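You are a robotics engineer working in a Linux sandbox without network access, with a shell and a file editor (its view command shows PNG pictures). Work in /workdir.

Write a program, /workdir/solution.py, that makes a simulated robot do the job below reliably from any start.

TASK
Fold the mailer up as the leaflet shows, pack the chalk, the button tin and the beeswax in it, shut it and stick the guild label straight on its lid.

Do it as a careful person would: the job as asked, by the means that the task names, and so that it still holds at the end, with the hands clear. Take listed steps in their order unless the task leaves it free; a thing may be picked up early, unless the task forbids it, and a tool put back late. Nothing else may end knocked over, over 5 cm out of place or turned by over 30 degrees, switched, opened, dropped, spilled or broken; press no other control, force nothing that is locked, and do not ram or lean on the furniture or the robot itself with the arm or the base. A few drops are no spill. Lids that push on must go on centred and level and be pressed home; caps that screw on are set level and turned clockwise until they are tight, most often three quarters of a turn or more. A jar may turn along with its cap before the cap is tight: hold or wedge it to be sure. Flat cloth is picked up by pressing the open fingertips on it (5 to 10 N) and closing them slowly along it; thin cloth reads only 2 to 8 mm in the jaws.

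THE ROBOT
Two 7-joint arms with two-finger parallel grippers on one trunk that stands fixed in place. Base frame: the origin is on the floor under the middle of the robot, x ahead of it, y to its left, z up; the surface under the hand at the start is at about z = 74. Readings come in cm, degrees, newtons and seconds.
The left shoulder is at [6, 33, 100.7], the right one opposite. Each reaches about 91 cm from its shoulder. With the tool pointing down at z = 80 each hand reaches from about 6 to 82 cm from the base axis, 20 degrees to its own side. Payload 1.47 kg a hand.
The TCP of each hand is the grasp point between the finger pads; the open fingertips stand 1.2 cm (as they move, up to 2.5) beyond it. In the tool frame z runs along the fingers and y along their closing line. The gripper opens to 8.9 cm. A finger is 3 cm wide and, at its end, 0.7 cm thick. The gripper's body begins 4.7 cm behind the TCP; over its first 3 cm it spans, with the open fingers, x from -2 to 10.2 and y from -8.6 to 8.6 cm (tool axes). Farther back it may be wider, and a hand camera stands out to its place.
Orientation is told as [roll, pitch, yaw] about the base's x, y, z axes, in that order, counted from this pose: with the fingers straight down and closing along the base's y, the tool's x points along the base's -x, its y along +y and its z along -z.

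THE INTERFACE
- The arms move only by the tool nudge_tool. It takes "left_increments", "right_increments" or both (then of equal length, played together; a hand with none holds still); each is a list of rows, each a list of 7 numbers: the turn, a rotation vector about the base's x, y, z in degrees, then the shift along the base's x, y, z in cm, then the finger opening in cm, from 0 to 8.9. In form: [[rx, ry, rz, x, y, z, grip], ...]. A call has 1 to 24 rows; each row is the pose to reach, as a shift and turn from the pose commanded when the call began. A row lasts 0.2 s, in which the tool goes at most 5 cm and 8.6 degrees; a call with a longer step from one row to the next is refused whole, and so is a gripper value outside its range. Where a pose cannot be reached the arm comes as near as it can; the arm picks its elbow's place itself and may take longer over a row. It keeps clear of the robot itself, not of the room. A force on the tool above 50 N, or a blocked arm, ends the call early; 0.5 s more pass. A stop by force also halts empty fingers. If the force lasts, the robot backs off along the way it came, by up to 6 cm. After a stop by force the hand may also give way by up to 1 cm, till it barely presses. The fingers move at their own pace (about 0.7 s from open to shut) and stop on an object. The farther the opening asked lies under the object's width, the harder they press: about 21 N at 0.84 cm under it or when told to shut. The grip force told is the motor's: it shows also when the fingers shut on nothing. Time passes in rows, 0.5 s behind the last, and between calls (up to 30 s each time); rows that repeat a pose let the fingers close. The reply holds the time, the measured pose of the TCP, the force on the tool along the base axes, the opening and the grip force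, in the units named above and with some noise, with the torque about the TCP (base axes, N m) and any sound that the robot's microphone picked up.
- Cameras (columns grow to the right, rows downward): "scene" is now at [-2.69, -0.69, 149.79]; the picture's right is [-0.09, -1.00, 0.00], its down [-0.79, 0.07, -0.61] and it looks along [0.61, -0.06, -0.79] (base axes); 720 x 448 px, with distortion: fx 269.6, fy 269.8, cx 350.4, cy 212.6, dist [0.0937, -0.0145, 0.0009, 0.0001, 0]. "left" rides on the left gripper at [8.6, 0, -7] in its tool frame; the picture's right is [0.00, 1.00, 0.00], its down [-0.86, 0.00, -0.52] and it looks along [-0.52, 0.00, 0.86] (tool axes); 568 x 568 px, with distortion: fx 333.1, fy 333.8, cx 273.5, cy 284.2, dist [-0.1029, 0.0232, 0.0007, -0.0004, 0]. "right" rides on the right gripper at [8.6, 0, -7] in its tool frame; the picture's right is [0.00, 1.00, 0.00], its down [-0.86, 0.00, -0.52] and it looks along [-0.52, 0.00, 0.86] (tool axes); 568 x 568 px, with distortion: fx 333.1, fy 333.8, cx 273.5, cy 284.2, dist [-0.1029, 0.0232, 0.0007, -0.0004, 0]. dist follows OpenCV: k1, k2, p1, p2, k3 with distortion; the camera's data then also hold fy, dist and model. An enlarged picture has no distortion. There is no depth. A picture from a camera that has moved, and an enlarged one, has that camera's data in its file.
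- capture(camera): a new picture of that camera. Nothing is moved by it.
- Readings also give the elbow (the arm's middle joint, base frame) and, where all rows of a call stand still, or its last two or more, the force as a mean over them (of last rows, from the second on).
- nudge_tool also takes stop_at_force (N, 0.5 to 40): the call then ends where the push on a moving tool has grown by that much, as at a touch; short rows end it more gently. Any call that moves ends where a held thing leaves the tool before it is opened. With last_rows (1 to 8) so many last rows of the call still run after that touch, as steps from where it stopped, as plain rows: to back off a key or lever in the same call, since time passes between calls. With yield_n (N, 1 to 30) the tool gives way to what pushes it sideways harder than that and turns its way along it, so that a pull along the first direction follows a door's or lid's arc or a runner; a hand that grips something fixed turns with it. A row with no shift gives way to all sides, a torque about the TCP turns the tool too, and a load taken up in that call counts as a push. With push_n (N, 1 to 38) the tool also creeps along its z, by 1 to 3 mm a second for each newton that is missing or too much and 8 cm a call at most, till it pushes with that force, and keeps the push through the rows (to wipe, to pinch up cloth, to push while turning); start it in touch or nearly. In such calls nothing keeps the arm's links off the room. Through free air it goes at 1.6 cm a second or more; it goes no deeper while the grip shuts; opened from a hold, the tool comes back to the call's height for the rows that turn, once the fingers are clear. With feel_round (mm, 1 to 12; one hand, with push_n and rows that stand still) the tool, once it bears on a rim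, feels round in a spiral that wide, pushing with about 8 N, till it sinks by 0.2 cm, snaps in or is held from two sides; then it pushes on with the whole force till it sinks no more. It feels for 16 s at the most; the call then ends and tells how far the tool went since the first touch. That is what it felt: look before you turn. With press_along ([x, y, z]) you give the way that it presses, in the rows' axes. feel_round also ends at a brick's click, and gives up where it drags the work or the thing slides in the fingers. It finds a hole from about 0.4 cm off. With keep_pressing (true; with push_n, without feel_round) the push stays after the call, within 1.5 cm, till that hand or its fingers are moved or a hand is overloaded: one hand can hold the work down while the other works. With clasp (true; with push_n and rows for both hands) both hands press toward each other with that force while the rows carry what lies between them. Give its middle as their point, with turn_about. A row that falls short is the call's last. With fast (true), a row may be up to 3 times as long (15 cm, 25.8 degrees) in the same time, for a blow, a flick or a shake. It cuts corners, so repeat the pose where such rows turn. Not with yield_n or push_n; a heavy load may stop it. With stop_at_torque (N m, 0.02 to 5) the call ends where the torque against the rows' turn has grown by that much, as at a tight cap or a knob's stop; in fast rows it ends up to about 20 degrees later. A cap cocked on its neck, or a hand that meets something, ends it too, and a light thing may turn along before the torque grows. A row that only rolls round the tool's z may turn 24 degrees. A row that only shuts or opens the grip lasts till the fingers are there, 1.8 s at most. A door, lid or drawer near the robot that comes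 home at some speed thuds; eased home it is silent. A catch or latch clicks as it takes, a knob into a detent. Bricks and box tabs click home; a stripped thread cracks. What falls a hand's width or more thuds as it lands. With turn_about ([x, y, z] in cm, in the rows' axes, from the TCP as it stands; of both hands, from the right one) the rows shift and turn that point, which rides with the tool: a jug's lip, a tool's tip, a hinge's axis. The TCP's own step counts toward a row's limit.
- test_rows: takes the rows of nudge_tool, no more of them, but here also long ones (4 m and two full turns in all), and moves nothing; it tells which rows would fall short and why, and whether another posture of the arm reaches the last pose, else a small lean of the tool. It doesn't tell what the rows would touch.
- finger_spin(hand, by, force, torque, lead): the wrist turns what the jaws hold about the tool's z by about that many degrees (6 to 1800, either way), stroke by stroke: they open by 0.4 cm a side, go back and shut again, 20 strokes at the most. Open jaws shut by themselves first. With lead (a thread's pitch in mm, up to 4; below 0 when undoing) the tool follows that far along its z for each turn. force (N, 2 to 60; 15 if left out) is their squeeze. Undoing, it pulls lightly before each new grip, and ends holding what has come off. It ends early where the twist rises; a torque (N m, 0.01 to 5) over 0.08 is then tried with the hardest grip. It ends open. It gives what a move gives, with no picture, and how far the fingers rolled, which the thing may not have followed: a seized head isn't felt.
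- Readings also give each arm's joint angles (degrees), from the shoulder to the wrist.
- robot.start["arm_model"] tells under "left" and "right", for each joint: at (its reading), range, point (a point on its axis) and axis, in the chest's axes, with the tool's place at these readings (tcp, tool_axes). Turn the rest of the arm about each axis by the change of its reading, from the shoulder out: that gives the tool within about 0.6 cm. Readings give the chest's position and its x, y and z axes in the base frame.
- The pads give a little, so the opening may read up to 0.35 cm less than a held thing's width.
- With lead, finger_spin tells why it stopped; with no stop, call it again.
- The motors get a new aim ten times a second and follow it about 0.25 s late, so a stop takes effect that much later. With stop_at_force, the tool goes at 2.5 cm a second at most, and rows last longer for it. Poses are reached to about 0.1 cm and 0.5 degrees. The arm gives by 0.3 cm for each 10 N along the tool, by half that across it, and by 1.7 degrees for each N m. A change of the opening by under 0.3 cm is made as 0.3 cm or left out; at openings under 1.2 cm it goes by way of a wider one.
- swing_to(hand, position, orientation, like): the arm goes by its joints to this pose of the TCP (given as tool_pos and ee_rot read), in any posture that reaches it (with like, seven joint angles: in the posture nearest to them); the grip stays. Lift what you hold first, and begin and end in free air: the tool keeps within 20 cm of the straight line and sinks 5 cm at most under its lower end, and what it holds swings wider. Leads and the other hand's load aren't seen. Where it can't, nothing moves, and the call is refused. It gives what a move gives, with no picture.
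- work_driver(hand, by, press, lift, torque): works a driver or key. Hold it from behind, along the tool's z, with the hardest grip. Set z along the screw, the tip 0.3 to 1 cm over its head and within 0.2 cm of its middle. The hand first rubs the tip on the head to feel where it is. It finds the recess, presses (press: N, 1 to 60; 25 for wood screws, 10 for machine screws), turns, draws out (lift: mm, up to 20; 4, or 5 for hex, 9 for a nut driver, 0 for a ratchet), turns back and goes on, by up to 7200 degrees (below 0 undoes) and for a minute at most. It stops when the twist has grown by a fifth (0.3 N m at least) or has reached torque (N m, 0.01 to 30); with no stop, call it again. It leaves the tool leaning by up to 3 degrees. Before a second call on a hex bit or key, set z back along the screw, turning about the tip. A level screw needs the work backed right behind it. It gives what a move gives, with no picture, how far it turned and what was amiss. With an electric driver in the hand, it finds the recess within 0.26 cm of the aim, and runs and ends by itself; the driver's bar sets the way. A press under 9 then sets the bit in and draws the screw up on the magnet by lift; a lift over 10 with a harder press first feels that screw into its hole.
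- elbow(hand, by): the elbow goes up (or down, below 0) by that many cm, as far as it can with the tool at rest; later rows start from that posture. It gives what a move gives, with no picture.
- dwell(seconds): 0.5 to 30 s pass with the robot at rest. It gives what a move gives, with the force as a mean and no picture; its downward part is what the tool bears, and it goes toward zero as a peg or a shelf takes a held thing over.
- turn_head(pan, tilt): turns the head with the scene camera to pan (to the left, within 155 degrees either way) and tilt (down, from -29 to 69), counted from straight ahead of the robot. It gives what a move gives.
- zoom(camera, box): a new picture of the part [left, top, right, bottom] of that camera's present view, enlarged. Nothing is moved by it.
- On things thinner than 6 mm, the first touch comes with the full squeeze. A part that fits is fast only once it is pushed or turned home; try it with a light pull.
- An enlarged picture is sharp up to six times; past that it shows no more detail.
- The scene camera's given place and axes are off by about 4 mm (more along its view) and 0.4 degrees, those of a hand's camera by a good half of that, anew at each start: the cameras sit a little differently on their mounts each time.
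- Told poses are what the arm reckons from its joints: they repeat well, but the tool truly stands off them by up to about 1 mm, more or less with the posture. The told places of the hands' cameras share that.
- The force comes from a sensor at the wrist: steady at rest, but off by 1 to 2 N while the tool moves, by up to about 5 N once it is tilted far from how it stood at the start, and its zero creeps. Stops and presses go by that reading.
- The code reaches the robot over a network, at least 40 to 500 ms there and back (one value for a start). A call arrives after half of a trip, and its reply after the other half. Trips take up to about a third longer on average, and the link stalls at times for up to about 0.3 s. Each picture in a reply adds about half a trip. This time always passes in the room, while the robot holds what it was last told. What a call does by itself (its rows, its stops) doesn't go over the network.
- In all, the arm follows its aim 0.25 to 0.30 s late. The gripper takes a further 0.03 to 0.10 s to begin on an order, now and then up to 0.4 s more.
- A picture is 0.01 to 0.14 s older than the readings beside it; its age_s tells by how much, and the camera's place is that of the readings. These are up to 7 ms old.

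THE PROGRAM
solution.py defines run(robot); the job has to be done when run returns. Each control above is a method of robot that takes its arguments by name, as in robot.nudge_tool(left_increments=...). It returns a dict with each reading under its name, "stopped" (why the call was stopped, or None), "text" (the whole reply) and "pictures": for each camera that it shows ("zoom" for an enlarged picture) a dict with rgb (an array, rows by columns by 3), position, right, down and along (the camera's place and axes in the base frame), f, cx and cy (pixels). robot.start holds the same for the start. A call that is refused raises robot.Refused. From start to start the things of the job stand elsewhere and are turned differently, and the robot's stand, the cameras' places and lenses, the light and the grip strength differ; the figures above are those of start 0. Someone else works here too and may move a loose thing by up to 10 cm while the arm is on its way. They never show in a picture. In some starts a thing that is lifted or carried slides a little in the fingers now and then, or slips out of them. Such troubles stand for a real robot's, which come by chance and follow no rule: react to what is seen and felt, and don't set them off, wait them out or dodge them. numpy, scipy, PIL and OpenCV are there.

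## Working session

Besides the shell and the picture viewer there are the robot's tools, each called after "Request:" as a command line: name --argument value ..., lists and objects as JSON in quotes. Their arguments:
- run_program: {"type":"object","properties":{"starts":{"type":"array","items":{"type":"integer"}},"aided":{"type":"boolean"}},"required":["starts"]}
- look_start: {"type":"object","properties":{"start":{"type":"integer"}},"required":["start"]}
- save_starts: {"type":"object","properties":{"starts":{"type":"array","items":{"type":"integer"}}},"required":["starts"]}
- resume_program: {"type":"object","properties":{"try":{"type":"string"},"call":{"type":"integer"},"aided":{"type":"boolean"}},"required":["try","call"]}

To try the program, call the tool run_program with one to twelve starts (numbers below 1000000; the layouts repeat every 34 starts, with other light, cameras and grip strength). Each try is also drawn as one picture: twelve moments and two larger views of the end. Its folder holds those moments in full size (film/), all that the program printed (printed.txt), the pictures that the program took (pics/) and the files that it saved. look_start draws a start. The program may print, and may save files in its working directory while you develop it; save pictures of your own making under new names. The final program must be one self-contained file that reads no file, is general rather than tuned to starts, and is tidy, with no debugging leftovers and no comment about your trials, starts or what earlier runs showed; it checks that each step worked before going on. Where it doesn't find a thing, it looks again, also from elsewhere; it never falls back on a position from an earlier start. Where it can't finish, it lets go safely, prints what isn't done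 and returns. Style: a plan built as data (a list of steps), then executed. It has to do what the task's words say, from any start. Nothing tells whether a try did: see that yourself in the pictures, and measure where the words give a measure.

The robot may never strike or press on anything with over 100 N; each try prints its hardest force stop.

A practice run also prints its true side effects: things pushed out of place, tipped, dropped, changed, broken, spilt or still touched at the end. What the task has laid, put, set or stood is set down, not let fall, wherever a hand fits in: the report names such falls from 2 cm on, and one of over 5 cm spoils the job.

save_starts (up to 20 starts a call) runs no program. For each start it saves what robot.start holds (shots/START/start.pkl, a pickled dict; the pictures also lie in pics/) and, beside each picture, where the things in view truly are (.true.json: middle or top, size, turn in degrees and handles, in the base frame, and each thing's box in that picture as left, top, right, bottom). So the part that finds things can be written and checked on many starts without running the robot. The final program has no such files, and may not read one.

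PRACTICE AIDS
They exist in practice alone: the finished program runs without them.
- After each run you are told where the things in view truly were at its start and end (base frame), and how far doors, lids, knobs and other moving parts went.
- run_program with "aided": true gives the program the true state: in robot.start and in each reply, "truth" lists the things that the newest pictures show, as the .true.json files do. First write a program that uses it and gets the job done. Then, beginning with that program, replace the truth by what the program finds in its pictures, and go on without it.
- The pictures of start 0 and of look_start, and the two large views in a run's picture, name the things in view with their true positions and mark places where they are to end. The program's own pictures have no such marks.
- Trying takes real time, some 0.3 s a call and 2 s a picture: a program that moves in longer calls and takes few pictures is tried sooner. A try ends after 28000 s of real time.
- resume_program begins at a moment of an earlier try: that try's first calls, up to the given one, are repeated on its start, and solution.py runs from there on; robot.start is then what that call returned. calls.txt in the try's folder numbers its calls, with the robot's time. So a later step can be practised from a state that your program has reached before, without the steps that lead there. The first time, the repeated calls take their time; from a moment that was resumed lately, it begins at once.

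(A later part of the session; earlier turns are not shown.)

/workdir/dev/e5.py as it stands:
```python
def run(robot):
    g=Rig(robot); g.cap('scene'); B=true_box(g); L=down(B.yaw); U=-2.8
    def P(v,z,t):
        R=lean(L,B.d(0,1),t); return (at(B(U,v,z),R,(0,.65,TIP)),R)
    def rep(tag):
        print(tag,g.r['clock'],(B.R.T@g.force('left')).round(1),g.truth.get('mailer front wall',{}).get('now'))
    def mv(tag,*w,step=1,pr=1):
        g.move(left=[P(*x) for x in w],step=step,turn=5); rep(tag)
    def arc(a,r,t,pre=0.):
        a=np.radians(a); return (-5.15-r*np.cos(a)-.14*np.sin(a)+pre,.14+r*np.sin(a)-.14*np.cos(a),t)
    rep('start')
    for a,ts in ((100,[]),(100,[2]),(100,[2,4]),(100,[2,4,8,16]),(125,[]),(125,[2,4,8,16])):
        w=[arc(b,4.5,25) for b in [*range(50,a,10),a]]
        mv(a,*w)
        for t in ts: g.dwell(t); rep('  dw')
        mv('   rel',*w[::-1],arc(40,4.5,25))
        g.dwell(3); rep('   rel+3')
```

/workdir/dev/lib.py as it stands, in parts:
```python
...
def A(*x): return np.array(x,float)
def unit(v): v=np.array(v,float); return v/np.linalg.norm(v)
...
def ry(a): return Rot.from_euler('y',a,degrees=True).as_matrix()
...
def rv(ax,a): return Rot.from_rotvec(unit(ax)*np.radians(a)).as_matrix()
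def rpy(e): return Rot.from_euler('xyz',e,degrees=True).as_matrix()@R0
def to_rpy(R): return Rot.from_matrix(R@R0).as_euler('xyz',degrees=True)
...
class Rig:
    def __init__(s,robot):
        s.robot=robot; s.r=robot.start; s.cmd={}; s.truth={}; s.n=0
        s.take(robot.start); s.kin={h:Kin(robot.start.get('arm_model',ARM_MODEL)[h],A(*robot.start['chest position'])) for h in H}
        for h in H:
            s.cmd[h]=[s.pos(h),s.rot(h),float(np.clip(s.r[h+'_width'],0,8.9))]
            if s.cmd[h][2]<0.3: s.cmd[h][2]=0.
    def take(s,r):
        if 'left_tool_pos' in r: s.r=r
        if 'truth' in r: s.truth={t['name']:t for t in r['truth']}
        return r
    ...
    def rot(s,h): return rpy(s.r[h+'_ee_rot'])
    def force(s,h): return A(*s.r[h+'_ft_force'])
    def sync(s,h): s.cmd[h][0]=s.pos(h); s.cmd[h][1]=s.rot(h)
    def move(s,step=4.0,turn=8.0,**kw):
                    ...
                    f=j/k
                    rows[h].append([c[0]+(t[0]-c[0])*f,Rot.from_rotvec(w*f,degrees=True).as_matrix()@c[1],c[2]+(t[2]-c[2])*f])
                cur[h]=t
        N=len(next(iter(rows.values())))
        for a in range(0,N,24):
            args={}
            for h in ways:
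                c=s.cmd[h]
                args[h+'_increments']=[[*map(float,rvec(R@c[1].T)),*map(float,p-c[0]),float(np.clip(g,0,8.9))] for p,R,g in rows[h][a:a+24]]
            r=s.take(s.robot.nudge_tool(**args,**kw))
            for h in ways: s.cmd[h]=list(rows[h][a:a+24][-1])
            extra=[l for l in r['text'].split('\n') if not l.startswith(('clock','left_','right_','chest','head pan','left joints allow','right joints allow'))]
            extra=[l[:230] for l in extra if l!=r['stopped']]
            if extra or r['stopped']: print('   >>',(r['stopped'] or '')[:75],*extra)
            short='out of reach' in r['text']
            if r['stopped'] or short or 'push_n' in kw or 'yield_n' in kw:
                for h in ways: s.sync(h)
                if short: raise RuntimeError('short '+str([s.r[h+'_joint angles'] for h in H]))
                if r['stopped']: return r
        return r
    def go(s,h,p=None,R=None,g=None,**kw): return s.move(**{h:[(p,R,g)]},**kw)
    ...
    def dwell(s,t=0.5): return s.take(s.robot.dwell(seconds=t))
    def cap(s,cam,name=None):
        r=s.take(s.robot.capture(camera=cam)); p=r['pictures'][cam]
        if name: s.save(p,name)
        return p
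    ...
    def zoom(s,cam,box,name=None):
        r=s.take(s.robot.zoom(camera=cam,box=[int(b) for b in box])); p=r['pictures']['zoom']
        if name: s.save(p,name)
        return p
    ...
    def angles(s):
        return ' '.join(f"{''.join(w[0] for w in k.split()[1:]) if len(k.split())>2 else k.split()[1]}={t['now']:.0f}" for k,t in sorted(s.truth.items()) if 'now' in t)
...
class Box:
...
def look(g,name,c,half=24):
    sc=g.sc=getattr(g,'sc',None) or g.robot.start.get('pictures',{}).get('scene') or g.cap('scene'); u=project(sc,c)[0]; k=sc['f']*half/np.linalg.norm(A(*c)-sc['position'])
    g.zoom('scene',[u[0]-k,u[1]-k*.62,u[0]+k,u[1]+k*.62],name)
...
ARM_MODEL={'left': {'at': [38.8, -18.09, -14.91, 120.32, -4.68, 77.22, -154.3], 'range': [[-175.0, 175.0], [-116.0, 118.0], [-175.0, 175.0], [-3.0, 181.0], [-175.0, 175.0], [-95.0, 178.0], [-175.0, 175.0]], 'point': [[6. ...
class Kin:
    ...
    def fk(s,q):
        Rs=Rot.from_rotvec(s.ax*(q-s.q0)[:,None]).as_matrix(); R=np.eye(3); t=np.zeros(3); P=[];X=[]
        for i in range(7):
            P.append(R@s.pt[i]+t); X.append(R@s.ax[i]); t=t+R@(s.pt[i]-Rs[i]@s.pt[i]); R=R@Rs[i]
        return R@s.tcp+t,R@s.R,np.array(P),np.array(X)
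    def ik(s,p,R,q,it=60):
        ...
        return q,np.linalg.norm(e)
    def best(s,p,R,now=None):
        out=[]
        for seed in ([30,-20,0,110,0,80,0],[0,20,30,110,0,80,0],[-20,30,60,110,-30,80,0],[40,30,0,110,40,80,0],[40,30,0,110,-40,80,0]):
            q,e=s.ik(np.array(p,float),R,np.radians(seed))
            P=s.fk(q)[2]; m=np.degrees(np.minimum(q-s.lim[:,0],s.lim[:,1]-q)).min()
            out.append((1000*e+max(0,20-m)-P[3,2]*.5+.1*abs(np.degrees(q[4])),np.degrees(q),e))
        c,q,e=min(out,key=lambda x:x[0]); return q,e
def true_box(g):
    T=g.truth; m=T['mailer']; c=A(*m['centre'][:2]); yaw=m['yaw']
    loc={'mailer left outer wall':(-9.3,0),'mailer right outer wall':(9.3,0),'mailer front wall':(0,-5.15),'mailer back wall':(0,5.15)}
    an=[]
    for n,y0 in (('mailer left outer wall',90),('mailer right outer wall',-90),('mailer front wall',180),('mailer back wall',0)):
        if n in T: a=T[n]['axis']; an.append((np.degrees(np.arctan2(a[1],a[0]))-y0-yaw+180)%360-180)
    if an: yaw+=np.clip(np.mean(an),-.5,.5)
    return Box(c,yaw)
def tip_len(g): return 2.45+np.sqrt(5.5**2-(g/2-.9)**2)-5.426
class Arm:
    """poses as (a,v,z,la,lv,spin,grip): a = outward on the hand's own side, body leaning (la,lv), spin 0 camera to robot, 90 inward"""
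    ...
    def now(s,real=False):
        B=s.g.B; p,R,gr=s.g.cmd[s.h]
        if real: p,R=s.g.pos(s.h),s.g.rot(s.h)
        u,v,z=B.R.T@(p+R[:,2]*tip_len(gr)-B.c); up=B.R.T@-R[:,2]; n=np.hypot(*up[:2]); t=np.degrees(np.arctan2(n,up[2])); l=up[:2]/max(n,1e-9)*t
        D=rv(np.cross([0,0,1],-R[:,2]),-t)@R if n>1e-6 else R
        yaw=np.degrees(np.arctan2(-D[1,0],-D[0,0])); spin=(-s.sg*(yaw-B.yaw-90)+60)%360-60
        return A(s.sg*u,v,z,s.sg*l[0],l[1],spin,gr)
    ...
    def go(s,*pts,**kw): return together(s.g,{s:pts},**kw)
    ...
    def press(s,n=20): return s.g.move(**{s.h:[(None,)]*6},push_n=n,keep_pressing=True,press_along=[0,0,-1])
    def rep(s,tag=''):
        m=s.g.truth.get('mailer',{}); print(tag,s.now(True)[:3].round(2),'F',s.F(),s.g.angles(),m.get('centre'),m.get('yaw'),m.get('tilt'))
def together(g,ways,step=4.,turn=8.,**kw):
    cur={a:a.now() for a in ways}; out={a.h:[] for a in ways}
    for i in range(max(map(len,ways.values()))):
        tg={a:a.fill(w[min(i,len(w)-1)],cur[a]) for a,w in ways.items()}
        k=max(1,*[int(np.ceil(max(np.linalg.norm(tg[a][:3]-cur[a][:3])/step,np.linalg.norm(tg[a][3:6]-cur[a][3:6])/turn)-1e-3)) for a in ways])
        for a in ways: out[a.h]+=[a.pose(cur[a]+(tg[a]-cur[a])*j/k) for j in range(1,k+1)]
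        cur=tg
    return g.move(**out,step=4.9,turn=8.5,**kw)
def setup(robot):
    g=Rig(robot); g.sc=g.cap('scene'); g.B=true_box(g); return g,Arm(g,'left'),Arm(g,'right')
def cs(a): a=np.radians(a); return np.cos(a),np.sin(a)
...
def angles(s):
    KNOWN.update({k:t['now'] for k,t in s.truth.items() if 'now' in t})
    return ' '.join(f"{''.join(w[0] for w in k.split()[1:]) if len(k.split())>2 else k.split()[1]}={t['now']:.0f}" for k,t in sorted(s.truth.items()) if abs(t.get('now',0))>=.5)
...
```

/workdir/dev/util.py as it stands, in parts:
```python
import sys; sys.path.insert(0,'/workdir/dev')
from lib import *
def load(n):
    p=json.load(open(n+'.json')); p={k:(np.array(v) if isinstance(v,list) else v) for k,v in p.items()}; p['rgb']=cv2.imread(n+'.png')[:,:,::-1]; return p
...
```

Request:
run_program --starts '[2]' --aided true

```text
start 2: the program ran to its end; ended at 37 s after 18 calls; force stops 1, the hardest at 50 N; side effects: swap box is still touched; picture: runs/020_start2/film.png
truly, at the start (base frame, cm): mailer middle [52.9, 1.6, 74.1], turned -90.0 degrees; chalk middle [74.9, 25.7, 74.8], turned -118.0 degrees; mailer inside top [53.3, 1.6, 74.3], turned -90.0 degrees; button tin middle [59.6, 41.2, 74.8], turned 105.0 degrees; beeswax middle [65.1, 22.5, 74.8], turned -157.0 degrees; guild label middle [55.4, -39.6, 81.6], turned -74.0 degrees; mailer right inner wall middle [52.7, -17.5, 74.1], turned to -0.0 degrees (shut 90.0, open 0.0); mailer right wall top middle [52.7, -14.2, 74.1], turned to -0.0 degrees (shut 90.0, open 0.0); mailer right outer wall middle [52.8, -10.8, 74.1], turned to -0.0 degrees (shut 90.0, open 0.0); mailer right back ear middle [60.8, -9.7, 74.1], turned to 0.0 degrees (shut 90.0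, open 0.0); label feeder middle [60.5, -38.1, 77.7], turned -74.0 degrees; mailer right front ear middle [44.7, -9.6, 74.1], turned to -0.0 degrees (shut 90.0, open 0.0); mailer left inner wall middle [53.0, 20.7, 74.1], turned to -0.0 degrees (shut 90.0, open 0.0); mailer right lid wing middle [69.0, -9.0, 74.1], turned to 0.0 degrees (shut 90.0, open 0.0); mailer left wall top middle [53.0, 17.4, 74.1], turned to -0.0 degrees (shut 90.0, open 0.0); mailer left outer wall middle [53.0, 14.0, 74.1], turned to -0.0 degrees (shut 90.0, open 0.0)
truly, at the end (base frame, cm): mailer middle [47.8, 1.0, 74.1], turned -91.0 degrees; chalk middle [74.9, 25.7, 74.8], turned -118.0 degrees; mailer inside top [48.2, 1.0, 74.3], turned -91.0 degrees; button tin middle [59.6, 41.2, 74.8], turned 105.0 degrees; beeswax middle [65.1, 22.5, 74.8], turned -157.0 degrees; guild label middle [55.4, -39.6, 81.6], turned -74.0 degrees; mailer back wall middle [56.0, 0.9, 74.1], turned to 0.0 degrees (shut 90.0, open 0.0); mailer front wall middle [39.6, 1.2, 74.2], turned to 0.0 degrees (shut 90.0, open 0.0); mailer left front ear middle [40.0, 12.4, 74.2], turned to 0.0 degrees (shut 90.0, open 0.0); mailer left back ear middle [56.1, 12.2, 74.2], turned to 0.3 degrees (shut 90.0, open 0.0); mailer lid middle [64.1, 0.8, 74.2], turned to -0.0 degrees (shut 90.0, open 0.0); mailer right back ear middle [55.7, -10.3, 74.2], turned to 0.3 degrees (shut 90.0, open 0.0); mailer left outer wall middle [48.0, 13.4, 74.1], turned to 0.0 degrees (shut 90.0, open 0.0); mailer right outer wall middle [47.6, -11.4, 74.2], turned to 0.0 degrees (shut 90.0, open 0.0); mailer right front ear middle [39.6, -10.1, 74.2], turned to 0.2 degrees (shut 90.0, open 0.0); mailer left lid wing middle [64.2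, 11.2, 74.2], turned to 0.0 degrees (shut 90.0, open 0.0)
truly, parts that move: mailer right inner wall turns from 90 (shut) to 0 (open) degrees: -0 at the start, -0 to -0 on the way, 0 at the end; mailer right wall top turns from 90 (shut) to 0 (open) degrees: -0 at the start, -0 to -0 on the way, -0 at the end; mailer right outer wall turns from 90 (shut) to 0 (open) degrees: -0 at the start, -0 to 0.3 on the way, 0 at the end; mailer right back ear turns from 90 (shut) to 0 (open) degrees: 0 at the start, 0 to 0.3 on the way, 0.3 at the end; mailer right front ear turns from 90 (shut) to 0 (open) degrees: -0 at the start, -0 to 0.3 on the way, 0.2 at the end; mailer left inner wall turns from 90 (shut) to 0 (open) degrees: -0 at the start, -0 to -0 on the way, 0 at the end; mailer right lid wing turns from 90 (shut) to 0 (open) degrees: 0 at the start, 0 to 0 on the way, 0 at the end; mailer left wall top turns from 90 (shut) to 0 (open) degrees: -0 at the start, -0 to -0 on the way, -0 at the end
[48.7  1.6 74. ] -90.5
[48.7  1.7 74. ] -90.5
0 [  2.68 -11.28   0.27] F [-0.3 -2.9  5.3]  [48.7, 1.7, 74.1] -90.0 0
3 [  2.76 -11.25   0.29] F [ 0.2 -0.1 -0.1]  [48.7, 1.7, 74.1] -91.0 0
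6 [  2.75 -11.23   0.69] F [-0.4 -0.1  0.4]  [48.7, 1.7, 74.1] -91.0 0
10 [  2.76 -11.17   1.12] F [0.  0.2 0. ]  [48.7, 1.7, 74.1] -91.0 0
15 [  2.74 -11.09   1.58] F [ 0.   0.3 -0.2]  [48.7, 1.7, 74.1] -91.0 0
20 [  2.76 -10.89   2.11] F [0.1 0.1 0. ]  [48.7, 1.7, 74.1] -91.0 0
30 [  2.56 -10.74   3.11] F [-1.2 -7.4  3.4]  [48.7, 1.7, 74.1] -91.0 0
   >> stopped in row 3 (right hand): the force on the tool passed its limit at 50 stops so far: 1, the hardest at 50 N
40 [  2.37 -10.73   3.32] F [ 0.6 -0.4 -0.8]  [48.3, 1.4, 74.1] -91.0 0
 [  2.26 -10.81   3.44] F [ 0.1 -1.5  0.6]  [48.5, 1.4, 74.1] -90.0 0
   >>  stops so far: 1, the hardest at 50 N
rel [  1.94 -12.1    5.06] F [ -7.3 -25.3   6.7]  [47.9, 1.1, 74.1] -91.0 0
```

```bash
cd /workdir; cat runs/020_start2/calls.txt | head -8; cat > dev/e6.py <<'EOF'
def run(robot):
    g,L,R=setup(robot); print(g.B.c,g.B.yaw)
    T=5; G=6
    def pad(v,z): c,s=cs(T); return (2.8,v+G/2*c,z+G/2*s,0,-T,90,G)
    L.go(pad(-12,4),pad(-12,.6)); L.go(pad(-12,-.5),step=.15,stop_at_force=2.5); L.rep('table')
    z0=L.now(True)[2]-G/2*cs(T)[1]; print(z0)
    def edge(th,pre):
        c,s=cs(th); r=6.1-pre; return pad(-5.15-r*c,z0+r*s)
    L.go(edge(0,-.5),edge(0,0),edge(0,.3),step=.2); L.rep(0)
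    L.go(edge(0,.7),step=.2); L.rep(0); g.zoom('left',[100,200,400,500],'a0')
    for th in (3,6,10,15,20,25):
        L.go(edge(th,.7),step=.3,turn=2); L.rep(th)
    g.dwell(3); L.rep(); L.go(edge(25,-1),step=.5); L.rep('rel')
EOF
dev/mk dev/e6.py
```

```text
1 0.3 s capture
2 3.6 s nudge_tool
3 7.8 s nudge_tool
4 8.3 s capture
5 12.7 s nudge_tool
6 14.9 s nudge_tool
7 15.4 s capture
8 17.1 s nudge_tool
ok
```

Request:
resume_program --try "020_start2" --call 7 --aided true

```text
start 2: the program ran to its end; ended at 42 s after 14 calls; force stops 0; side effects: swap box is still touched; picture: runs/021_start2/film.png
truly, at the start (base frame, cm): mailer middle [52.9, 1.6, 74.1], turned -90.0 degrees; chalk middle [74.9, 25.7, 74.8], turned -118.0 degrees; mailer inside top [53.3, 1.6, 74.3], turned -90.0 degrees; button tin middle [59.6, 41.2, 74.8], turned 105.0 degrees; beeswax middle [65.1, 22.5, 74.8], turned -157.0 degrees; guild label middle [55.4, -39.6, 81.6], turned -74.0 degrees; mailer right inner wall middle [52.7, -17.5, 74.1], turned to -0.0 degrees (shut 90.0, open 0.0); mailer right wall top middle [52.7, -14.2, 74.1], turned to -0.0 degrees (shut 90.0, open 0.0); mailer right outer wall middle [52.8, -10.8, 74.1], turned to -0.0 degrees (shut 90.0, open 0.0); mailer right back ear middle [60.8, -9.7, 74.1], turned to 0.0 degrees (shut 90.0, open 0.0); label feeder middle [60.5, -38.1, 77.7], turned -74.0 degrees; mailer right front ear middle [44.7, -9.6, 74.1], turned to -0.0 degrees (shut 90.0, open 0.0); mailer left inner wall middle [53.0, 20.7, 74.1], turned to -0.0 degrees (shut 90.0, open 0.0); mailer right lid wing middle [69.0, -9.0, 74.1], turned to 0.0 degrees (shut 90.0, open 0.0); mailer left wall top middle [53.0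, 17.4, 74.1], turned to -0.0 degrees (shut 90.0, open 0.0); mailer left outer wall middle [53.0, 14.0, 74.1], turned to -0.0 degrees (shut 90.0, open 0.0)
truly, at the end (base frame, cm): mailer middle [49.1, 1.8, 74.1], turned -91.0 degrees; chalk middle [74.9, 25.7, 74.8], turned -118.0 degrees; mailer inside top [49.5, 1.8, 74.3], turned -91.0 degrees; button tin middle [59.6, 41.2, 74.8], turned 105.0 degrees; beeswax middle [65.1, 22.5, 74.8], turned -157.0 degrees; guild label middle [55.4, -39.6, 81.6], turned -74.0 degrees; mailer back wall middle [57.3, 1.6, 74.2], turned to 0.3 degrees (shut 90.0, open 0.0); mailer front wall middle [40.9, 1.9, 74.2], turned to 0.1 degrees (shut 90.0, open 0.0); mailer left front ear middle [41.2, 13.2, 74.2], turned to -0.0 degrees (shut 90.0, open 0.0); mailer left back ear middle [57.3, 12.9, 74.2], turned to 0.1 degrees (shut 90.0, open 0.0); mailer lid middle [65.3, 1.5, 74.2], turned to 0.4 degrees (shut 90.0, open 0.0); mailer left outer wall middle [49.3, 14.2, 74.2], turned to 0.3 degrees (shut 90.0, open 0.0); mailer right back ear middle [57.0, -9.6, 74.2], turned to 0.1 degrees (shut 90.0, open 0.0); mailer right front ear middle [40.8, -9.3, 74.2], turned to 0.0 degrees (shut 90.0, open 0.0); mailer left lid wing middle [65.5, 11.9, 74.2], turned to 0.0 degrees (shut 90.0, open 0.0); mailer right outer wall middle [48.9, -10.6, 74.2], turned to 0.5 degrees (shut 90.0, open 0.0)
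truly, parts that move: mailer right inner wall turns from 90 (shut) to 0 (open) degrees: -0 at the start, -0 to -0 on the way, 0 at the end; mailer right wall top turns from 90 (shut) to 0 (open) degrees: -0 at the start, -0 to -0 on the way, -0 at the end; mailer right outer wall turns from 90 (shut) to 0 (open) degrees: -0 at the start, -0 to 0.8 on the way, 0.5 at the end; mailer right back ear turns from 90 (shut) to 0 (open) degrees: 0 at the start, 0 to 0.1 on the way, 0.1 at the end; mailer right front ear turns from 90 (shut) to 0 (open) degrees: -0 at the start, -0 to -0 on the way, 0 at the end; mailer left inner wall turns from 90 (shut) to 0 (open) degrees: -0 at the start, -0 to -0 on the way, 0 at the end; mailer right lid wing turns from 90 (shut) to 0 (open) degrees: 0 at the start, 0 to 0 on the way, 0 at the end; mailer left wall top turns from 90 (shut) to 0 (open) degrees: -0 at the start, -0 to -0 on the way, -0 at the end
[48.7  1.7 74. ] -90.5
   >> stopped in row 8 (left hand): the force on the tool changed by as much as w
table [ 2.81 -9.08 -0.03] F [-0.1  0.   0.2]  [48.7, 1.7, 74.1] -91.0 0
-0.2910684619141045
0 [ 2.76 -8.2  -0.04] F [ 0.2 -5.1  1.6]  [48.7, 1.7, 74.1] -91.0 0
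0 [ 2.8  -8.07 -0.09] F [  1.5 -10.1   4.6]  [48.8, 1.7, 74.1] -91.0 0
   >> stopped in row 1 (left hand): the held thing left the tool; the commanded p
3 [ 2.87 -8.08  0.04] F [ 0.1 -1.6  0. ] fw=1 [48.9, 1.8, 74.1] -91.0 0
6 [ 2.88 -8.    0.3 ] F [ 1.6 -9.9 -0.7] bw=1 fw=2 [48.9, 1.8, 74.2] -91.0 1
10 [ 2.88 -7.96  0.64] F [ 1.  -9.5 -0.8] bw=1 fw=3 [48.9, 1.8, 74.3] -91.0 1
15 [ 2.91 -7.9   1.12] F [ 1.1 -9.6 -0.7] bw=3 fw=4 low=0 [49.0, 1.8, 74.4] -91.0 3
20 [ 2.88 -7.81  1.56] F [  1.4 -10.7  -0.4] bw=4 fw=5 low=1 row=1 [49.0, 1.8, 74.5] -91.0 4
25 [ 2.89 -7.69  1.95] F [  1.5 -12.4   0.1] bw=5 fw=6 low=1 row=1 [49.1, 1.8, 74.6] -91.0 5
 [ 2.9  -7.64  1.98] F [  1.2 -11.3  -0.2] bw=5 fw=6 low=1 row=1 [49.1, 1.8, 74.6] -91.0 5
rel [ 2.78 -8.54  2.91] F [0.1 0.2 0.1] row=1 [49.1, 1.8, 74.1] -91.0 0
```

```bash
cd /workdir; for r in runs/0{14,15,16,17,18,19,20,21}*; do echo $r $(stat -c '%w' $r | cut -c12-19) $(stat -c '%y' $r/solution.py $r/film/00* $r/film/11* $r/film.png | cut -c12-19) $(tail -1 $r/calls.txt); done; stat -c '%y' dev/e4.py dev/e5.py
```

```text
runs/014_start2 09:52:40 09:52:40 00:00:00 00:00:00 00:00:00 21 43.1 s nudge_tool
runs/015_start2 09:56:40 09:56:40 00:00:00 00:00:00 00:00:00 7 23.1 s nudge_tool
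runs/016_start2 09:58:55 09:58:55 00:00:00 00:00:00 00:00:00 8 25.7 s nudge_tool
runs/017_start2 10:01:08 10:01:08 00:00:00 00:00:00 00:00:00 37 134.9 s dwell
runs/018_start2 10:07:53 10:07:53 00:00:00 00:00:00 00:00:00 24 68.1 s zoom
runs/019_start2 10:15:02 10:15:02 00:00:00 00:00:00 00:00:00 41 168.3 s dwell
runs/020_start2 10:28:41 10:28:41 00:00:00 00:00:00 00:00:00 18 36.5 s nudge_tool
runs/021_start2 10:31:25 10:31:25 00:00:00 00:00:00 00:00:00 21 41.6 s nudge_tool
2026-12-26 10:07:24.732401430 +0000
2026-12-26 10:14:32.744401430 +0000
```

```bash
cd /workdir; for r in runs/0{17,18,19,20,21}*; do echo $r $(stat -c '%w' $r $r/printed.txt $r/film/00* $r/film.png | cut -c12-19) $(tail -1 $r/calls.txt); done
```

```text
runs/017_start2 10:01:08 10:01:08 10:04:58 10:04:58 37 134.9 s dwell
runs/018_start2 10:07:53 10:07:53 10:10:54 10:10:54 24 68.1 s zoom
runs/019_start2 10:15:02 10:15:03 10:19:55 10:19:55 41 168.3 s dwell
runs/020_start2 10:28:41 10:28:42 10:30:21 10:30:21 18 36.5 s nudge_tool
runs/021_start2 10:31:25 10:31:25 10:33:08 10:33:08 21 41.6 s nudge_tool
```

```bash
cd /workdir
cat > dev/geo.py <<'EOF'
import sys; sys.path.insert(0,'/workdir/dev')
from lib import *
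def hand_boxes(g):
    "(name, centre, half, R) in the tool frame"
    t=tip_len(g); I=np.eye(3); out=[]
    for s in (-1,1):
        out+=[('pad',A(0,s*(g/2+.325),t-2),A(1.6,.325,2),I),('back',A(0,s*(g/2+.96),t-3),A(.8,.31,2.15),I)]
        a=A(0,s*(g/2+1.3),t-4.7); b=A(0,s*2.0,-7.7)
        def link(a,b,w,hx): 
            z=unit(b-a); return ('link',(a+b)/2,A(hx,w,np.linalg.norm(b-a)/2+w*.6),np.column_stack([[1,0,0],np.cross(z,[1,0,0]),z]))
        c=A(0,s*(g/2+4.3),t-6.3)
        out+=[link(a,b,.55,1.6),link(a,c,.7,.9),link(c,A(0,s*3.5,-9.2),.7,.9)]
    out+=[('palm',A(0,0,-7.2),A(2.6,4.6,2.5),I),('body',A(0,0,-12),A(3.6,3.9,3),I),('cam',A(9.6,0,-8.7),A(2.1,2.1,1.4),ry(-31)),
          ('stalk',A(6.3,0,-11.5),A(3.6,1.5,.6),ry(-25)),('bbox',A(-4.7,0,-11.5),A(1.3,2,2.5),I),('wrist',A(0,0,-22),A(3.9,3.9,7),I)]
    return out
CUBE=np.array([[x,y,z] for x in np.linspace(-1,1,5) for y in np.linspace(-1,1,5) for z in np.linspace(-1,1,5) if max(abs(x),abs(y),abs(z))==1])
def world(p,R,g): return [(n,p+R@c,h,R@Q) for n,c,h,Q in hand_boxes(g)]
def cloud(bs): return np.vstack([(CUBE*h)@Q.T+c for n,c,h,Q in bs]),np.repeat([b[0] for b in bs],len(CUBE))
def dist(bs,X,names=None,skip=()):
    best=(99,'','')
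    for n,c,h,Q in bs:
        if n in skip: continue
        d=np.abs((X-c)@Q)-h; d=np.linalg.norm(np.maximum(d,0),axis=1)+np.minimum(d.max(1),0); i=d.argmin()
        if d[i]<best[0]: best=(round(float(d[i]),1),n,str(names[i]) if names is not None else '')
    return best
def poly_pts(P,d=.35):
    P=np.array(P,float); lo,hi=P.min(0),P.max(0); G=np.array([[x,y] for x in np.arange(lo[0],hi[0],.7) for y in np.arange(lo[1],hi[1],.7)])
    G=G[[cv2.pointPolygonTest(P.astype(np.float32),tuple(map(float,q)),False)>=0 for q in G]]
    E=[a+(b-a)*t for a,b in zip(P,np.roll(P,-1,0)) for t in np.arange(0,1,d/max(np.linalg.norm(b-a),d))]
    return np.vstack([G,E])
PAN={'fw':(None,(0,-5.15),(-1,0),[(-9,-5.15),(9,-5.15),(9,-11.25),(-9,-11.25)]),'bw':(None,(0,5.15),(1,0),[(-9.1,5.15),(9.1,5.15),(9.1,11.3),(-9.1,11.3)]),
 'lid':('bw',(0,11.3),(1,0),[(-8.3,11.3),(8.3,11.3),(8.3,21.3),(-8.3,21.3)]),'tuck':('lid',(0,21.3),(1,0),[(-7.8,21.3),(7.8,21.3),(7.8,25.3),(6.3,26.8),(-6.3,26.8),(-7.8,25.3)])}
for n,s in (('l',-1),('r',1)):
    m=lambda P:[(s*u,v) for u,v in P]; ax=(0,-s)
    PAN[n+'fe']=('fw',(s*8.9,0),ax,m([(8.9,-5.5),(13.5,-5.5),(13.9,-5.9),(13.9,-9.55),(11.4,-11),(8.9,-11.1)]))
    PAN[n+'be']=('bw',(s*9.1,0),ax,m([(9.1,5.5),(13.5,5.5),(13.9,5.9),(13.9,9.55),(11.4,11),(9.1,11.1)]))
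    PAN[n+'ow']=(None,(s*9.3,0),ax,m([(9.3,-5.3),(15.45,-5.3),(15.45,5.3),(9.3,5.3)]))
    PAN[n+'wt']=(n+'ow',(s*15.45,0),ax,m([(15.45,-5.1),(16.1,-5.1),(16.1,5.1),(15.45,5.1)]))
    PAN[n+'iw']=(n+'wt',(s*16.1,0),ax,m([(16.1,-5),(22.1,-4.65),(22.1,-.95),(22.4,-.95),(22.4,.95),(22.1,.95),(22.1,4.65),(16.1,5)]))
    PAN[n+'lw']=('lid',(s*8.3,0),ax,m([(8.3,11.5),(10.5,12),(12.3,13.4),(13.5,15.8),(13.5,18.9),(8.4,20.5)]))
PTS={k:poly_pts(v[3]) for k,v in PAN.items()}
def fold(k,X,ang):
    while k:
        par,o,ax,_=PAN[k]; o=A(*o,.14); X=(X-o)@rv([*ax,0],ang.get(k,0)).T+o; k=par
    return X
def panels(B,ang):
    X=[fold(k,np.c_[P,np.full(len(P),.14)],ang) for k,P in PTS.items()]
    return np.vstack(X)@B.R.T+B.c,np.repeat(list(PTS),[len(x) for x in X])
def draw(B,ang,hands,name='/tmp/s.png',sc=9):
    X,_=panels(B,ang); sets=[(X,(200,150,255))]+[(cloud(world(*h))[0],c) for h,c in zip(hands,((255,200,0),(0,255,0)))]
    ims=[]
    for i,j,o in ((0,1,25),(0,2,4),(1,2,4)):
        im=np.zeros((50*sc,54*sc,3),np.uint8)
        for P,c in sets:
            Q=(P-B.c)@B.R
            for x,y in zip((Q[:,i]+27)*sc,(50-o-Q[:,j])*sc): cv2.circle(im,(int(x),int(y)),1,c,-1)
        ims.append(im)
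    cv2.imwrite(name,np.hstack(ims))
EOF
cat > dev/dry <<'EOF'
#!/usr/bin/env python3
"dry [x y yaw] : kinematic dry run of solution.py; prints clearances per call"
import sys,pickle,os; sys.path.insert(0,'/workdir/dev'); sys.path.insert(0,'/workdir')
from geo import *
import geo
st=pickle.load(open('/workdir/shots/2/start.pkl','rb'))
class Fake:
    class Refused(Exception): pass
    dry=True
    def __init__(s,c,yaw):
        s.B=Box(c,yaw); s.k={h:Kin(ARM_MODEL[h],A(0,0,100.71)) for h in H}; s.q={h:np.radians(st[h+'_joint angles']) for h in H}
        s.p={h:[A(*st[h+'_tool_pos']),rpy(st[h+'_ee_rot']),8.87] for h in H}; s.t=0; s.n=0; s.ang={}; s.start=s.reply(); s.start['arm_model']=ARM_MODEL; s.tag=''
    def reply(s,**k):
        r=dict(clock=round(s.t,1),stopped=None,text='',pictures={c:st['pictures']['scene' if c=='zoom' else c] for c in ('scene','left','right','zoom')}); r['chest position']=[0,0,100.71]
        for h in H: r.update({h+'_tool_pos':list(s.p[h][0]),h+'_ee_rot':list(to_rpy(s.p[h][1])),h+'_width':s.p[h][2],h+'_ft_force':[0,0,0],h+'_grasp_force':0,h+'_wrist_torque':[0,0,0],h+'_joint angles':list(np.degrees(s.q[h]).round())})
        r['truth']=[dict(name='mailer',centre=list(s.B.c),yaw=s.B.yaw,tilt=0)]; return r
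    def check(s,w,hs):
        bs={h:world(*s.p[h]) for h in H}; cl={h:cloud(bs[h]) for h in H}
        def low(k,v): w[k]=min(w.get(k,v),v)
        low('hh',min(dist(bs['left'],*cl['right']),dist(bs['right'],*cl['left'])))
        X,N=panels(s.B,s.ang)
        for h in hs:
            m=~np.isin(cl[h][1],('pad','back')); i=cl[h][0][m,2].argmin(); low(h[0]+'table',(round(cl[h][0][m][i,2]-74,1),str(cl[h][1][m][i])))
            low(h[0]+'card',dist(bs[h],X,N,('pad','back')))
    def nudge_tool(s,**k):
        hs=[h for h in H if h+'_increments' in k]; p0={h:list(s.p[h]) for h in hs}; w={}; n=len(k[hs[0]+'_increments']); assert n<=24
        for i in range(n):
            for h in hs:
                r=k[h+'_increments'][i]; p=p0[h][0]+r[3:6]; R=Rot.from_rotvec(r[:3],degrees=True).as_matrix()@p0[h][1]
                assert np.linalg.norm(p-s.p[h][0])<=5.001
                s.p[h]=[p,R,r[6]]; q,e=s.k[h].ik(p,R,s.q[h],25); mg=np.degrees(np.minimum(q-s.k[h].lim[:,0],s.k[h].lim[:,1]-q)); j=np.degrees(np.abs(q-s.q[h]).max()); s.q[h]=q
                if e>3e-3: w[h[0]+'REACH']=(round(e*30,1),)
                if mg.min()<4: w[h[0]+'JOINT']=(int(mg.argmin()+1),round(mg.min()))
                if j>40: w[h[0]+'JUMP']=(round(j),)
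            if i%2==0 or i==n-1: s.check(w,hs)
        s.t+=n*.2+.7; s.n+=1
        w={a:b for a,b in w.items() if a.upper()[1:]==a[1:] or b[0]<(2 if a=='hh' else 1)}
        if w: print(f'    #{s.n} t={s.t:.0f}',*[f'{a}{b}' for a,b in w.items()])
        return s.reply()
    def swing_to(s,hand,position,orientation,like=None):
        s.p[hand][:2]=[A(*position),rpy(orientation)]; s.q[hand]=s.k[hand].ik(*s.p[hand][:2],np.radians(like) if like else s.q[hand])[0]; s.t+=4; s.n+=1; return s.reply()
    def dwell(s,seconds): s.t+=seconds+.5; s.n+=1; return s.reply()
    def capture(s,**k): s.t+=.5; s.n+=1; return s.reply()
    zoom=turn_head=capture
    def draw(s): draw(s.B,s.ang,[s.p[h] for h in H])
a=[float(x) for x in sys.argv[1:]] or [48.5,1.6,-90]
os.makedirs('/tmp/dry',exist_ok=True); os.chdir('/tmp/dry')
import solution
f=Fake(a[:2],a[2]); solution.Arm.rep=lambda s,tag='':print(tag) if tag!='' else None; solution.run(f); print('time',round(f.t),'calls',f.n)
EOF
chmod +x dev/dry; python3 - <<'EOF'
s=open('/workdir/dev/lib.py').read()
s=s.replace("""            if r['stopped'] or short or""","""            if r['stopped'] and 'held thing left' in r['stopped'] and not getattr(s,'carry',False) and 'push_n' not in kw:
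                k=a+int(r['stopped'].split('row ')[1].split()[0])
                for h in ways: s.sync(h)
                return s.move(step=step,turn=turn,**{h:rows[h][min(k,N-1):] for h in ways},**kw)
            if r['stopped'] or short or""")
s+='''
def hint(g,**ang):
    if getattr(g.robot,'dry',0): g.robot.ang.update(ang)
def dry(g): return getattr(g.robot,'dry',0)
'''
open('/workdir/dev/lib.py','w').write(s)
EOF
cp runs/020_start2/solution.py /tmp/x.py; sed -n '/^def run/,$p' /tmp/x.py > dev/e7.py; dev/mk dev/e7.py; dev/dry 48.7 1.6 -90.5
```

```text
ok
   >>  
   >>  
[48.7  1.6 74. ] -90.5
   >>  
   >>  
[48.7  1.6 74. ] -90.5
   >>  
   >>  
0
   >>  
3
   >>  
6
   >>  
10
   >>  
15
    #14 t=23 hh(1.2, 'wrist', 'cam')
   >>  
20
    #15 t=25 hh(-1.2, 'body', 'cam')
   >>  
30
    #16 t=27 hh(-2.7, 'body', 'cam')
   >>  
40
    #18 t=32 hh(-2.7, 'body', 'cam')
   >>  
rel
time 32 calls 18
```

```bash
cd /workdir; sed -i "s/extra=\[l\[:230\] for l in extra if l!=r\['stopped'\]\]/extra=[l[:230] for l in extra if l and l!=r['stopped']]/" dev/lib.py; cat > dev/steps.py <<'EOF'
def rebox(g):
    g.cap('scene'); g.B=true_box(g); print('box',g.B.c[:2],round(g.B.yaw,1),g.angles())
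def pad_v(a,v,z,T,G,s):
    "inner pad edge of the finger on side s (along v) at (v,z); body leans T to that side"
    c,n=cs(T); return (a,v-s*G/2*c,z+G/2*n,0,s*T,90,G)
def pad_a(a,v,z,T,G,spin=0):
    c,n=cs(T); return (a-G/2*c,v,z+G/2*n,T,0,spin,G)
def lift_back(g,W):
    a=4; P=lambda v,z: pad_v(a,v,z,3.5,8.9,1)
    def edge(th,pre): c,s=cs(th); r=21.65-pre-min(th,16)*.006; return P(5.15+r*c,r*s+.03)
    W.go(P(27.6,4),P(27.6,.6)); W.go(P(27.6,.03),edge(0,0),edge(0,.2),edge(0,.4),step=.4); W.rep('back touch')
    W.go(*[edge(t,.4) for t in (.5,1.5,3,5,8,11,14,17,20,24,28,32,36,40)]); hint(g,bw=34,lid=9); W.rep('back lifted')
    g.dwell(1.5); hint(g,bw=18,lid=0); W.go(P(25,12),P(27,10),P(27,14)); W.rep('back set')
def lift_front(g,W):
    a=2.8; P=lambda v,z: pad_v(a,v,z,7,4,-1)
    def edge(th,pre): c,s=cs(th); r=6.1-pre; return P(-5.15-r*c,r*s+.05)
    W.go(P(-12,4),P(-12,.6)); W.go(P(-12,.05),edge(0,0),edge(0,.3),edge(0,.6),step=.4); W.rep('front touch')
    W.go(*[edge(t,.6) for t in (2,5,9,14,20,26,32,38,42)]); hint(g,fw=40); W.rep('front lifted')
    g.dwell(1.5); hint(g,fw=21); W.go(P(-11.2,4),P(-12.5,3.5)); W.rep('front set')
def fold_front(g,W,top=143):
    a=4
    def face(v,z,t): c,s=cs(t); return (a,v-.65*c,z-.65*s,0,-t,90,0)
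    def arc(th,r,t): c,s=cs(th); return face(-5.15-r*c-.14*s,.14+r*s-.14*c,t)
    def cam(th,d,t):
        c,s=cs(th); C,S=cs(t); return face(-5.15-6.1*c-.14*s+d*S-.62*C,.14+6.1*s-.14*c-d*C-.62*S,t)
    W.go((a,-14.5,4,0,-15,90,0),face(-12.3,.7,25))
    W.go(face(-11,.7,25),cam(30,2,25),cam(40,1.8,25),cam(50,1.8,25),cam(60,1.8,25),*[arc(t,4.5,25) for t in (70,80,90,100,110)],arc(120,4.5,30),arc(130,4.5,35),arc(top,4.5,35),step=1); hint(g,fw=top); W.rep('front over')
    g.dwell(3); hint(g,fw=83); W.go(arc(120,4.7,30),arc(100,4.7,25),arc(80,4.7,25),(a,-9,5),(a,-10,14,0,0)); W.rep('front done')
def fold_back(g,W,top=139):
    a=0; P=lambda v,z,G=8.9: pad_v(a,v,z,0,G,1)
    def edge(th,d=2.8): c,s=cs(th); return P(5.15+21.55*c,21.55*s-d)
    def arc(th): c,s=cs(th); return P(5.15+18.7*c+.14*s,18.7*s-.14*c,6)
    W.go(P(27,14),P(27,4.5)); W.rep('behind')
    W.go(*[edge(t) for t in range(20,90,10)],*[arc(t) for t in range(90,top-4,10)],arc(top),step=3); hint(g,bw=top-7,lid=9); W.rep('back over')
    g.dwell(3); hint(g,bw=78,lid=0); W.go(*[arc(t) for t in (125,110,95,80)],P(11,20,6),P(11,25,6)); W.rep('back done')
def ear(g,W,s,top=150):
    "s=-1 front ear, +1 back ear"
    ha,hv=(8.9,5.45) if s<0 else (9.1,5.7); z=1.7; r=3.4
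    def at(e):
        c,n=cs(e); side=np.clip((90-e)/15,-1,1); lv=0 if s<0 else -np.interp(e,[45,110],[0,25])
        return (ha+r*c+.14*n+1.1,s*(hv-r*n+.14*c+.65*side),z,np.interp(e,[45,110],[48,38]) if s>0 else 42,lv,90,0)
    q=at(0); name=W.h[0]+('fe' if s<0 else 'be')
    W.go((19,s*9,9,*q[3:]),(q[0],s*9,z))
    hint(g,**{name:top}); W.go(*[at(e) for e in range(0,top+1,15)]); W.rep('ear over')
    g.dwell(3); hint(g,**{name:84}); W.go(*[at(e) for e in (135,115,95,75)],(15,s*2.5,3),(19,s*2.5,9)); W.rep('ear done')
def lift_side(g,W):
    P=lambda a,z: pad_a(a,0,z+.03,3.5,8.9); n=W.h[0]
    W.go(P(23.2,8),P(23.2,.6)); W.go(P(23.2,0),P(22.4,0),P(22.05,0),step=.4); W.rep('side touch')
    W.go(P(22.03,.2),P(22,.6),P(21.95,1.3),P(21.8,2.3),P(21.5,3.4),P(21.1,4.5),P(20.4,6),P(19.6,7.2),P(18.8,8.3)); W.rep('side lifted')
    g.dwell(1); hint(g,**{n+'ow':15,n+'wt':3,n+'iw':3}); W.go(P(21,7.5),P(23,6),P(23,9)); W.rep('side set')
def fold_side(g,W):
    n=W.h[0]
    def face(a,z,t): c,s=cs(t); return (a+.65*c,0,z-.65*s,t,0,0,0)
    def arc(th,r=10.5,t=35): c,s=cs(th); return face(9.3+r*c+.14*s,.14+r*s-.14*c,t)
    W.go((26,0,8,35,0,0,0),face(23.5,1.0,35),face(21,1.2,35))
    W.go(*[arc(t) for t in (15,25,40,55,70,85,97)],step=2); hint(g,**{n+'ow':90,n+'wt':15,n+'iw':10}); W.rep('outer up')
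    def roll(p,t,r=4.3): c,s=cs(p); return face(9.3-.65*cs(max(0,90-p))[0]-r*s+.14*c,6.3+.65*max(c,0)+r*c+.14*s,t)
    W.go(roll(30,30),roll(45,25),roll(60,18),roll(75,10),(4.4,0,6.5,0,0,0,0),step=1); hint(g,**{n+'wt':60,n+'iw':30}); W.rep('inner level')
    def jaw(ai,ao,z): return ((ai+ao)/2,0,z,0,0,0,ao-ai)
    W.go(jaw(4.4,5.4,6.6),jaw(4.4,8,6.6),jaw(4.4,11,6.6),jaw(4.4,11,6.6)); W.rep('opened')
    W.go(jaw(4.5,10.7,5.6),jaw(4.6,10,4.7),jaw(5,9.6,3.8),jaw(5.6,9.5,3),jaw(6.4,9.5,2.4),step=.5); hint(g,**{n+'wt':90,n+'iw':60}); W.rep('down')
    W.go(jaw(7.2,9.5,2.1),jaw(7.9,9.5,2),(8.98,0,2,0,0,0,0),(8.98,0,2,0,0,0,0),(8.98,0,2,0,0,0,0)); hint(g,**{n+'iw':90}); W.rep('pinched'); print(g.r[W.h+'_width'])
    W.go((8.98,0,1.4),step=.2); W.rep('seated')
    W.go((8.98,0,1.6,0,0,0,3.5),(8.98,0,1.6),(8.98,0,1.6),(8.98,0,9)); W.rep('free')
EOF
cat > dev/e7.py <<'EOF'
def run(robot):
    g,L,R=setup(robot); print(g.B.c,g.B.yaw)
    if not dry(g):
        g.B=Box((52.87,1.6),-90.4)
        w=[(18,7.5,8,0,0,0,0),(18,7.5,.5),(18,7.5,0)]; together(g,{L:w,R:w})
        w=[(18,1,0),(18,1.5,0),(18,1.5,12)]; together(g,{L:w,R:w},step=1.2); rebox(g)
    together(g,{R:[(7,4,14,0,35,0,4),(-3,2.2,1)],L:[(12,20,12,0,0,90,8.9),(8,24,8)]})
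    R.press(26); lift_back(g,L)
    L.go((16,18,16),(16,-10,14)); lift_front(g,L); fold_front(g,L); rebox(g)
    together(g,{R:[(-3,2.2,3),(4,0,11,0,15),(14,0,10,45,0,90,5),(14,0,1.3)],L:[(None,),(8,-8,16),(8,5,16),(4,20,16)]})
    R.press(22); fold_back(g,L); L.go((18,11,25)); rebox(g); look(g,'a',g.B(0,0,4),22)
    together(g,{R:[(14,0,3),(14,-1,9),(5,-1,10,15,-10,0,0),(4,-1,1)],L:[(22,0,18,30,0,90,0)]})
    R.press(25); ear(g,L,-1); ear(g,L,1); rebox(g); look(g,'b',g.B(0,0,4),22)
    lift_side(g,L); fold_side(g,L); L.go((20,0,14)); rebox(g); look(g,'c',g.B(0,0,4),22)
EOF
dev/mk dev/steps.py dev/e7.py; dev/dry 47.7 1.6 -90.5
```

```text
ok
[47.7  1.6 74. ] -90.5
    #2 t=5 hh(-2.1, 'wrist', 'wrist') lJOINT(1, 0) lREACH(np.float64(2.5),)
    #3 t=7 hh(-2.1, 'wrist', 'wrist')
    #4 t=8 lREACH(np.float64(9.4),) lJOINT(1, 0) hh(-2.7, 'wrist', 'wrist')
    #5 t=10 lREACH(np.float64(4.5),) lJOINT(1, 0) hh(-2.9, 'wrist', 'wrist')
back touch
    #6 t=13 lREACH(np.float64(0.7),) lJOINT(1, 3) hh(-3.7, 'wrist', 'link')
back lifted
    #8 t=16 lREACH(np.float64(5.2),) lJOINT(1, 0) hh(-3.8, 'wrist', 'link')
back set
    #9 t=20 lREACH(np.float64(1.7),) lJOINT(1, 0) hh(-3.4, 'wrist', 'cam')
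front touch
    #12 t=26 hh(1.5, 'cam', 'link')
front lifted
front set
front over
    #18 t=41 lcard(0.8, 'link', 'fw')
front done
box [47.7  1.6] -90.5 
    #20 t=46 hh(-0.6, 'cam', 'cam') lJOINT(1, 0)
    #22 t=50 lREACH(np.float64(10.7),) lJOINT(1, 0)
behind
    #23 t=55 lREACH(np.float64(1.8),) lJOINT(1, 2)
back over
back done
box [47.7  1.6] -90.5 
    #31 t=73 lJOINT(2, 0)
    #32 t=76 lJOINT(2, 0) lcard(0.6, 'link', 'fw')
ear over
    #34 t=82 lJOINT(2, 3) lcard(0.2, 'link', 'lfe')
ear done
    #35 t=84 lJOINT(2, 0)
    #36 t=87 lJOINT(2, 1) lcard(-0.3, 'link', 'lfe')
ear over
    #38 t=93 lJOINT(2, 4) lcard(-0.2, 'link', 'lfe')
ear done
box [47.7  1.6] -90.5 
    #42 t=99 lcard(0.7, 'link', 'lbe')
side touch
    #43 t=102 lcard(0.9, 'link', 'lbe')
side lifted
side set
    #46 t=106 lJOINT(2, 3)
    #47 t=110 lJOINT(2, 4)
outer up
    #48 t=112 hh(1.6, 'link', 'palm') lcard(-0.5, 'link', 'liw')
inner level
    #49 t=114 hh(1.6, 'link', 'palm')
opened
    #50 t=117 hh(1.3, 'link', 'palm') lcard(-0.1, 'link', 'liw')
down
    #51 t=119 lcard(0.4, 'link', 'lwt')
pinched
0.0
    #52 t=120 lcard(0.3, 'link', 'lwt')
seated
free
box [47.7  1.6] -90.5 
time 124 calls 56
```

```bash
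cd /workdir; python3 - <<'EOF'
s=open('dev/lib.py').read()
s=s.replace("""    def best(s,p,R,now=None):""","""    def track(s,p,R,q):
        q=np.array(q,float); nom=np.radians([25,-10,0,110,0,80,0]); w=A(1,1,1,0,.6,0,0)
        for k in range(14):
            t,T,P,X=s.fk(q); e=np.r_[(p-t)/30,Rot.from_matrix(R@T.T).as_rotvec()]
            J=np.vstack([np.cross(X,t-P).T/30,X.T]); Ji=J.T@np.linalg.inv(J@J.T+(2e-3+.3*e@e)*np.eye(6)); d=Ji@e
            if k<4:
                n=np.linalg.svd(J)[2][-1]; d=d+n*np.clip(n@((nom-q)*w)*.3,-.04,.04)
            q=np.clip(q+d*min(1,.15/np.abs(d).max()),s.lim[:,0],s.lim[:,1])
            if k>4 and np.linalg.norm(e)<1e-3: break
        return q,np.linalg.norm(e)
    def best(s,p,R,now=None):""")
open('dev/lib.py','w').write(s)
s=open('dev/dry').read()
s=s.replace("q,e=s.k[h].ik(p,R,s.q[h],25)","q,e=s.k[h].track(p,R,s.q[h])").replace("(round(e*30,1),)","(round(float(e*30),1),)").replace("(round(cl[h][0][m][i,2]-74,1)","(round(float(cl[h][0][m][i,2]-74),1)").replace("e>3e-3","e>6e-3")
open('dev/dry','w').write(s)
EOF
cat > dev/e7.py <<'EOF'
def run(robot):
    g,L,R=setup(robot); print(g.B.c,g.B.yaw)
    if not dry(g):
        g.B=Box((52.87,1.6),-90.4)
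        w=[(18,7.5,8,0,0,0,0),(18,7.5,.5),(18,7.5,0)]; together(g,{L:w,R:w})
        w=[(18,1,0),(18,1.5,0),(18,1.5,12)]; together(g,{L:w,R:w},step=1.2); rebox(g)
    together(g,{R:[(7,4,10,0,35,0,4),(-3,2.2,1)],L:[(12,-13,10,0,-7,90,4),(8,-12,6)]})
    R.press(26); lift_front(g,L); fold_front(g,L); L.go((22,-8,14)); rebox(g)
    together(g,{R:[(-3,2.2,3),(-3,0,4,0,0),(-3,-1.5,3,0,-15),(-3,-1.5,1)],L:[(24,-2,14),(24,10,14),(16,22,12,0,0,90,8.9),(8,24,8)]})
    R.press(20); lift_back(g,L)
    R.go((-3,-1.5,3),(4,-1,10,0,-10),(14,0,10,45,0,90,5),(14,0,1.3))
    R.press(22); fold_back(g,L); L.go((18,11,25)); rebox(g); look(g,'a',g.B(0,0,4),22)
    together(g,{R:[(14,0,3),(14,-1,9),(5,-1,10,15,-10,0,0),(4,-1,1)],L:[(22,0,18,30,0,90,0)]})
    R.press(25); ear(g,L,-1); ear(g,L,1); rebox(g); look(g,'b',g.B(0,0,4),22)
    lift_side(g,L); fold_side(g,L); L.go((20,0,14)); rebox(g); look(g,'c',g.B(0,0,4),22)
EOF
dev/mk dev/steps.py dev/e7.py; dev/dry 47.7 1.6 -90.5
```

```text
ok
[47.7  1.6 74. ] -90.5
front touch
    #6 t=12 hh(1.5, 'cam', 'link')
front lifted
front set
front over
    #12 t=27 lcard(0.8, 'link', 'fw')
front done
box [47.7  1.6] -90.5 
back touch
back lifted
    #21 t=44 lREACH(0.3,)
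back set
    #24 t=53 lREACH(0.4,)
behind
back over
back done
box [47.7  1.6] -90.5 
    #34 t=79 lcard(0.6, 'link', 'fw')
ear over
    #36 t=85 lcard(0.2, 'link', 'lfe')
ear done
    #38 t=90 lcard(-0.3, 'link', 'lfe') lREACH(2.1,) lJOINT(7, 0)
ear over
    #40 t=96 lREACH(2.8,) lJOINT(7, 0) lcard(-0.2, 'link', 'lfe')
ear done
box [47.7  1.6] -90.5 
    #43 t=100 lJOINT(7, 3)
    #44 t=102 lJOINT(7, 4) lcard(0.7, 'link', 'lbe')
side touch
    #45 t=105 lcard(0.9, 'link', 'lbe')
side lifted
side set
    #48 t=109 lREACH(19.5,) lJOINT(7, 0)
    #49 t=113 lREACH(0.3,) lJOINT(7, 0)
outer up
    #50 t=115 lJOINT(7, 4) hh(1.6, 'link', 'palm') lcard(-0.5, 'link', 'liw')
inner level
    #51 t=117 hh(1.6, 'link', 'palm')
opened
    #52 t=120 hh(1.3, 'link', 'palm') lcard(-0.1, 'link', 'liw')
down
    #53 t=122 lcard(0.4, 'link', 'lwt')
pinched
0.0
    #54 t=123 lcard(0.3, 'link', 'lwt')
seated
free
box [47.7  1.6] -90.5 
time 127 calls 58
```

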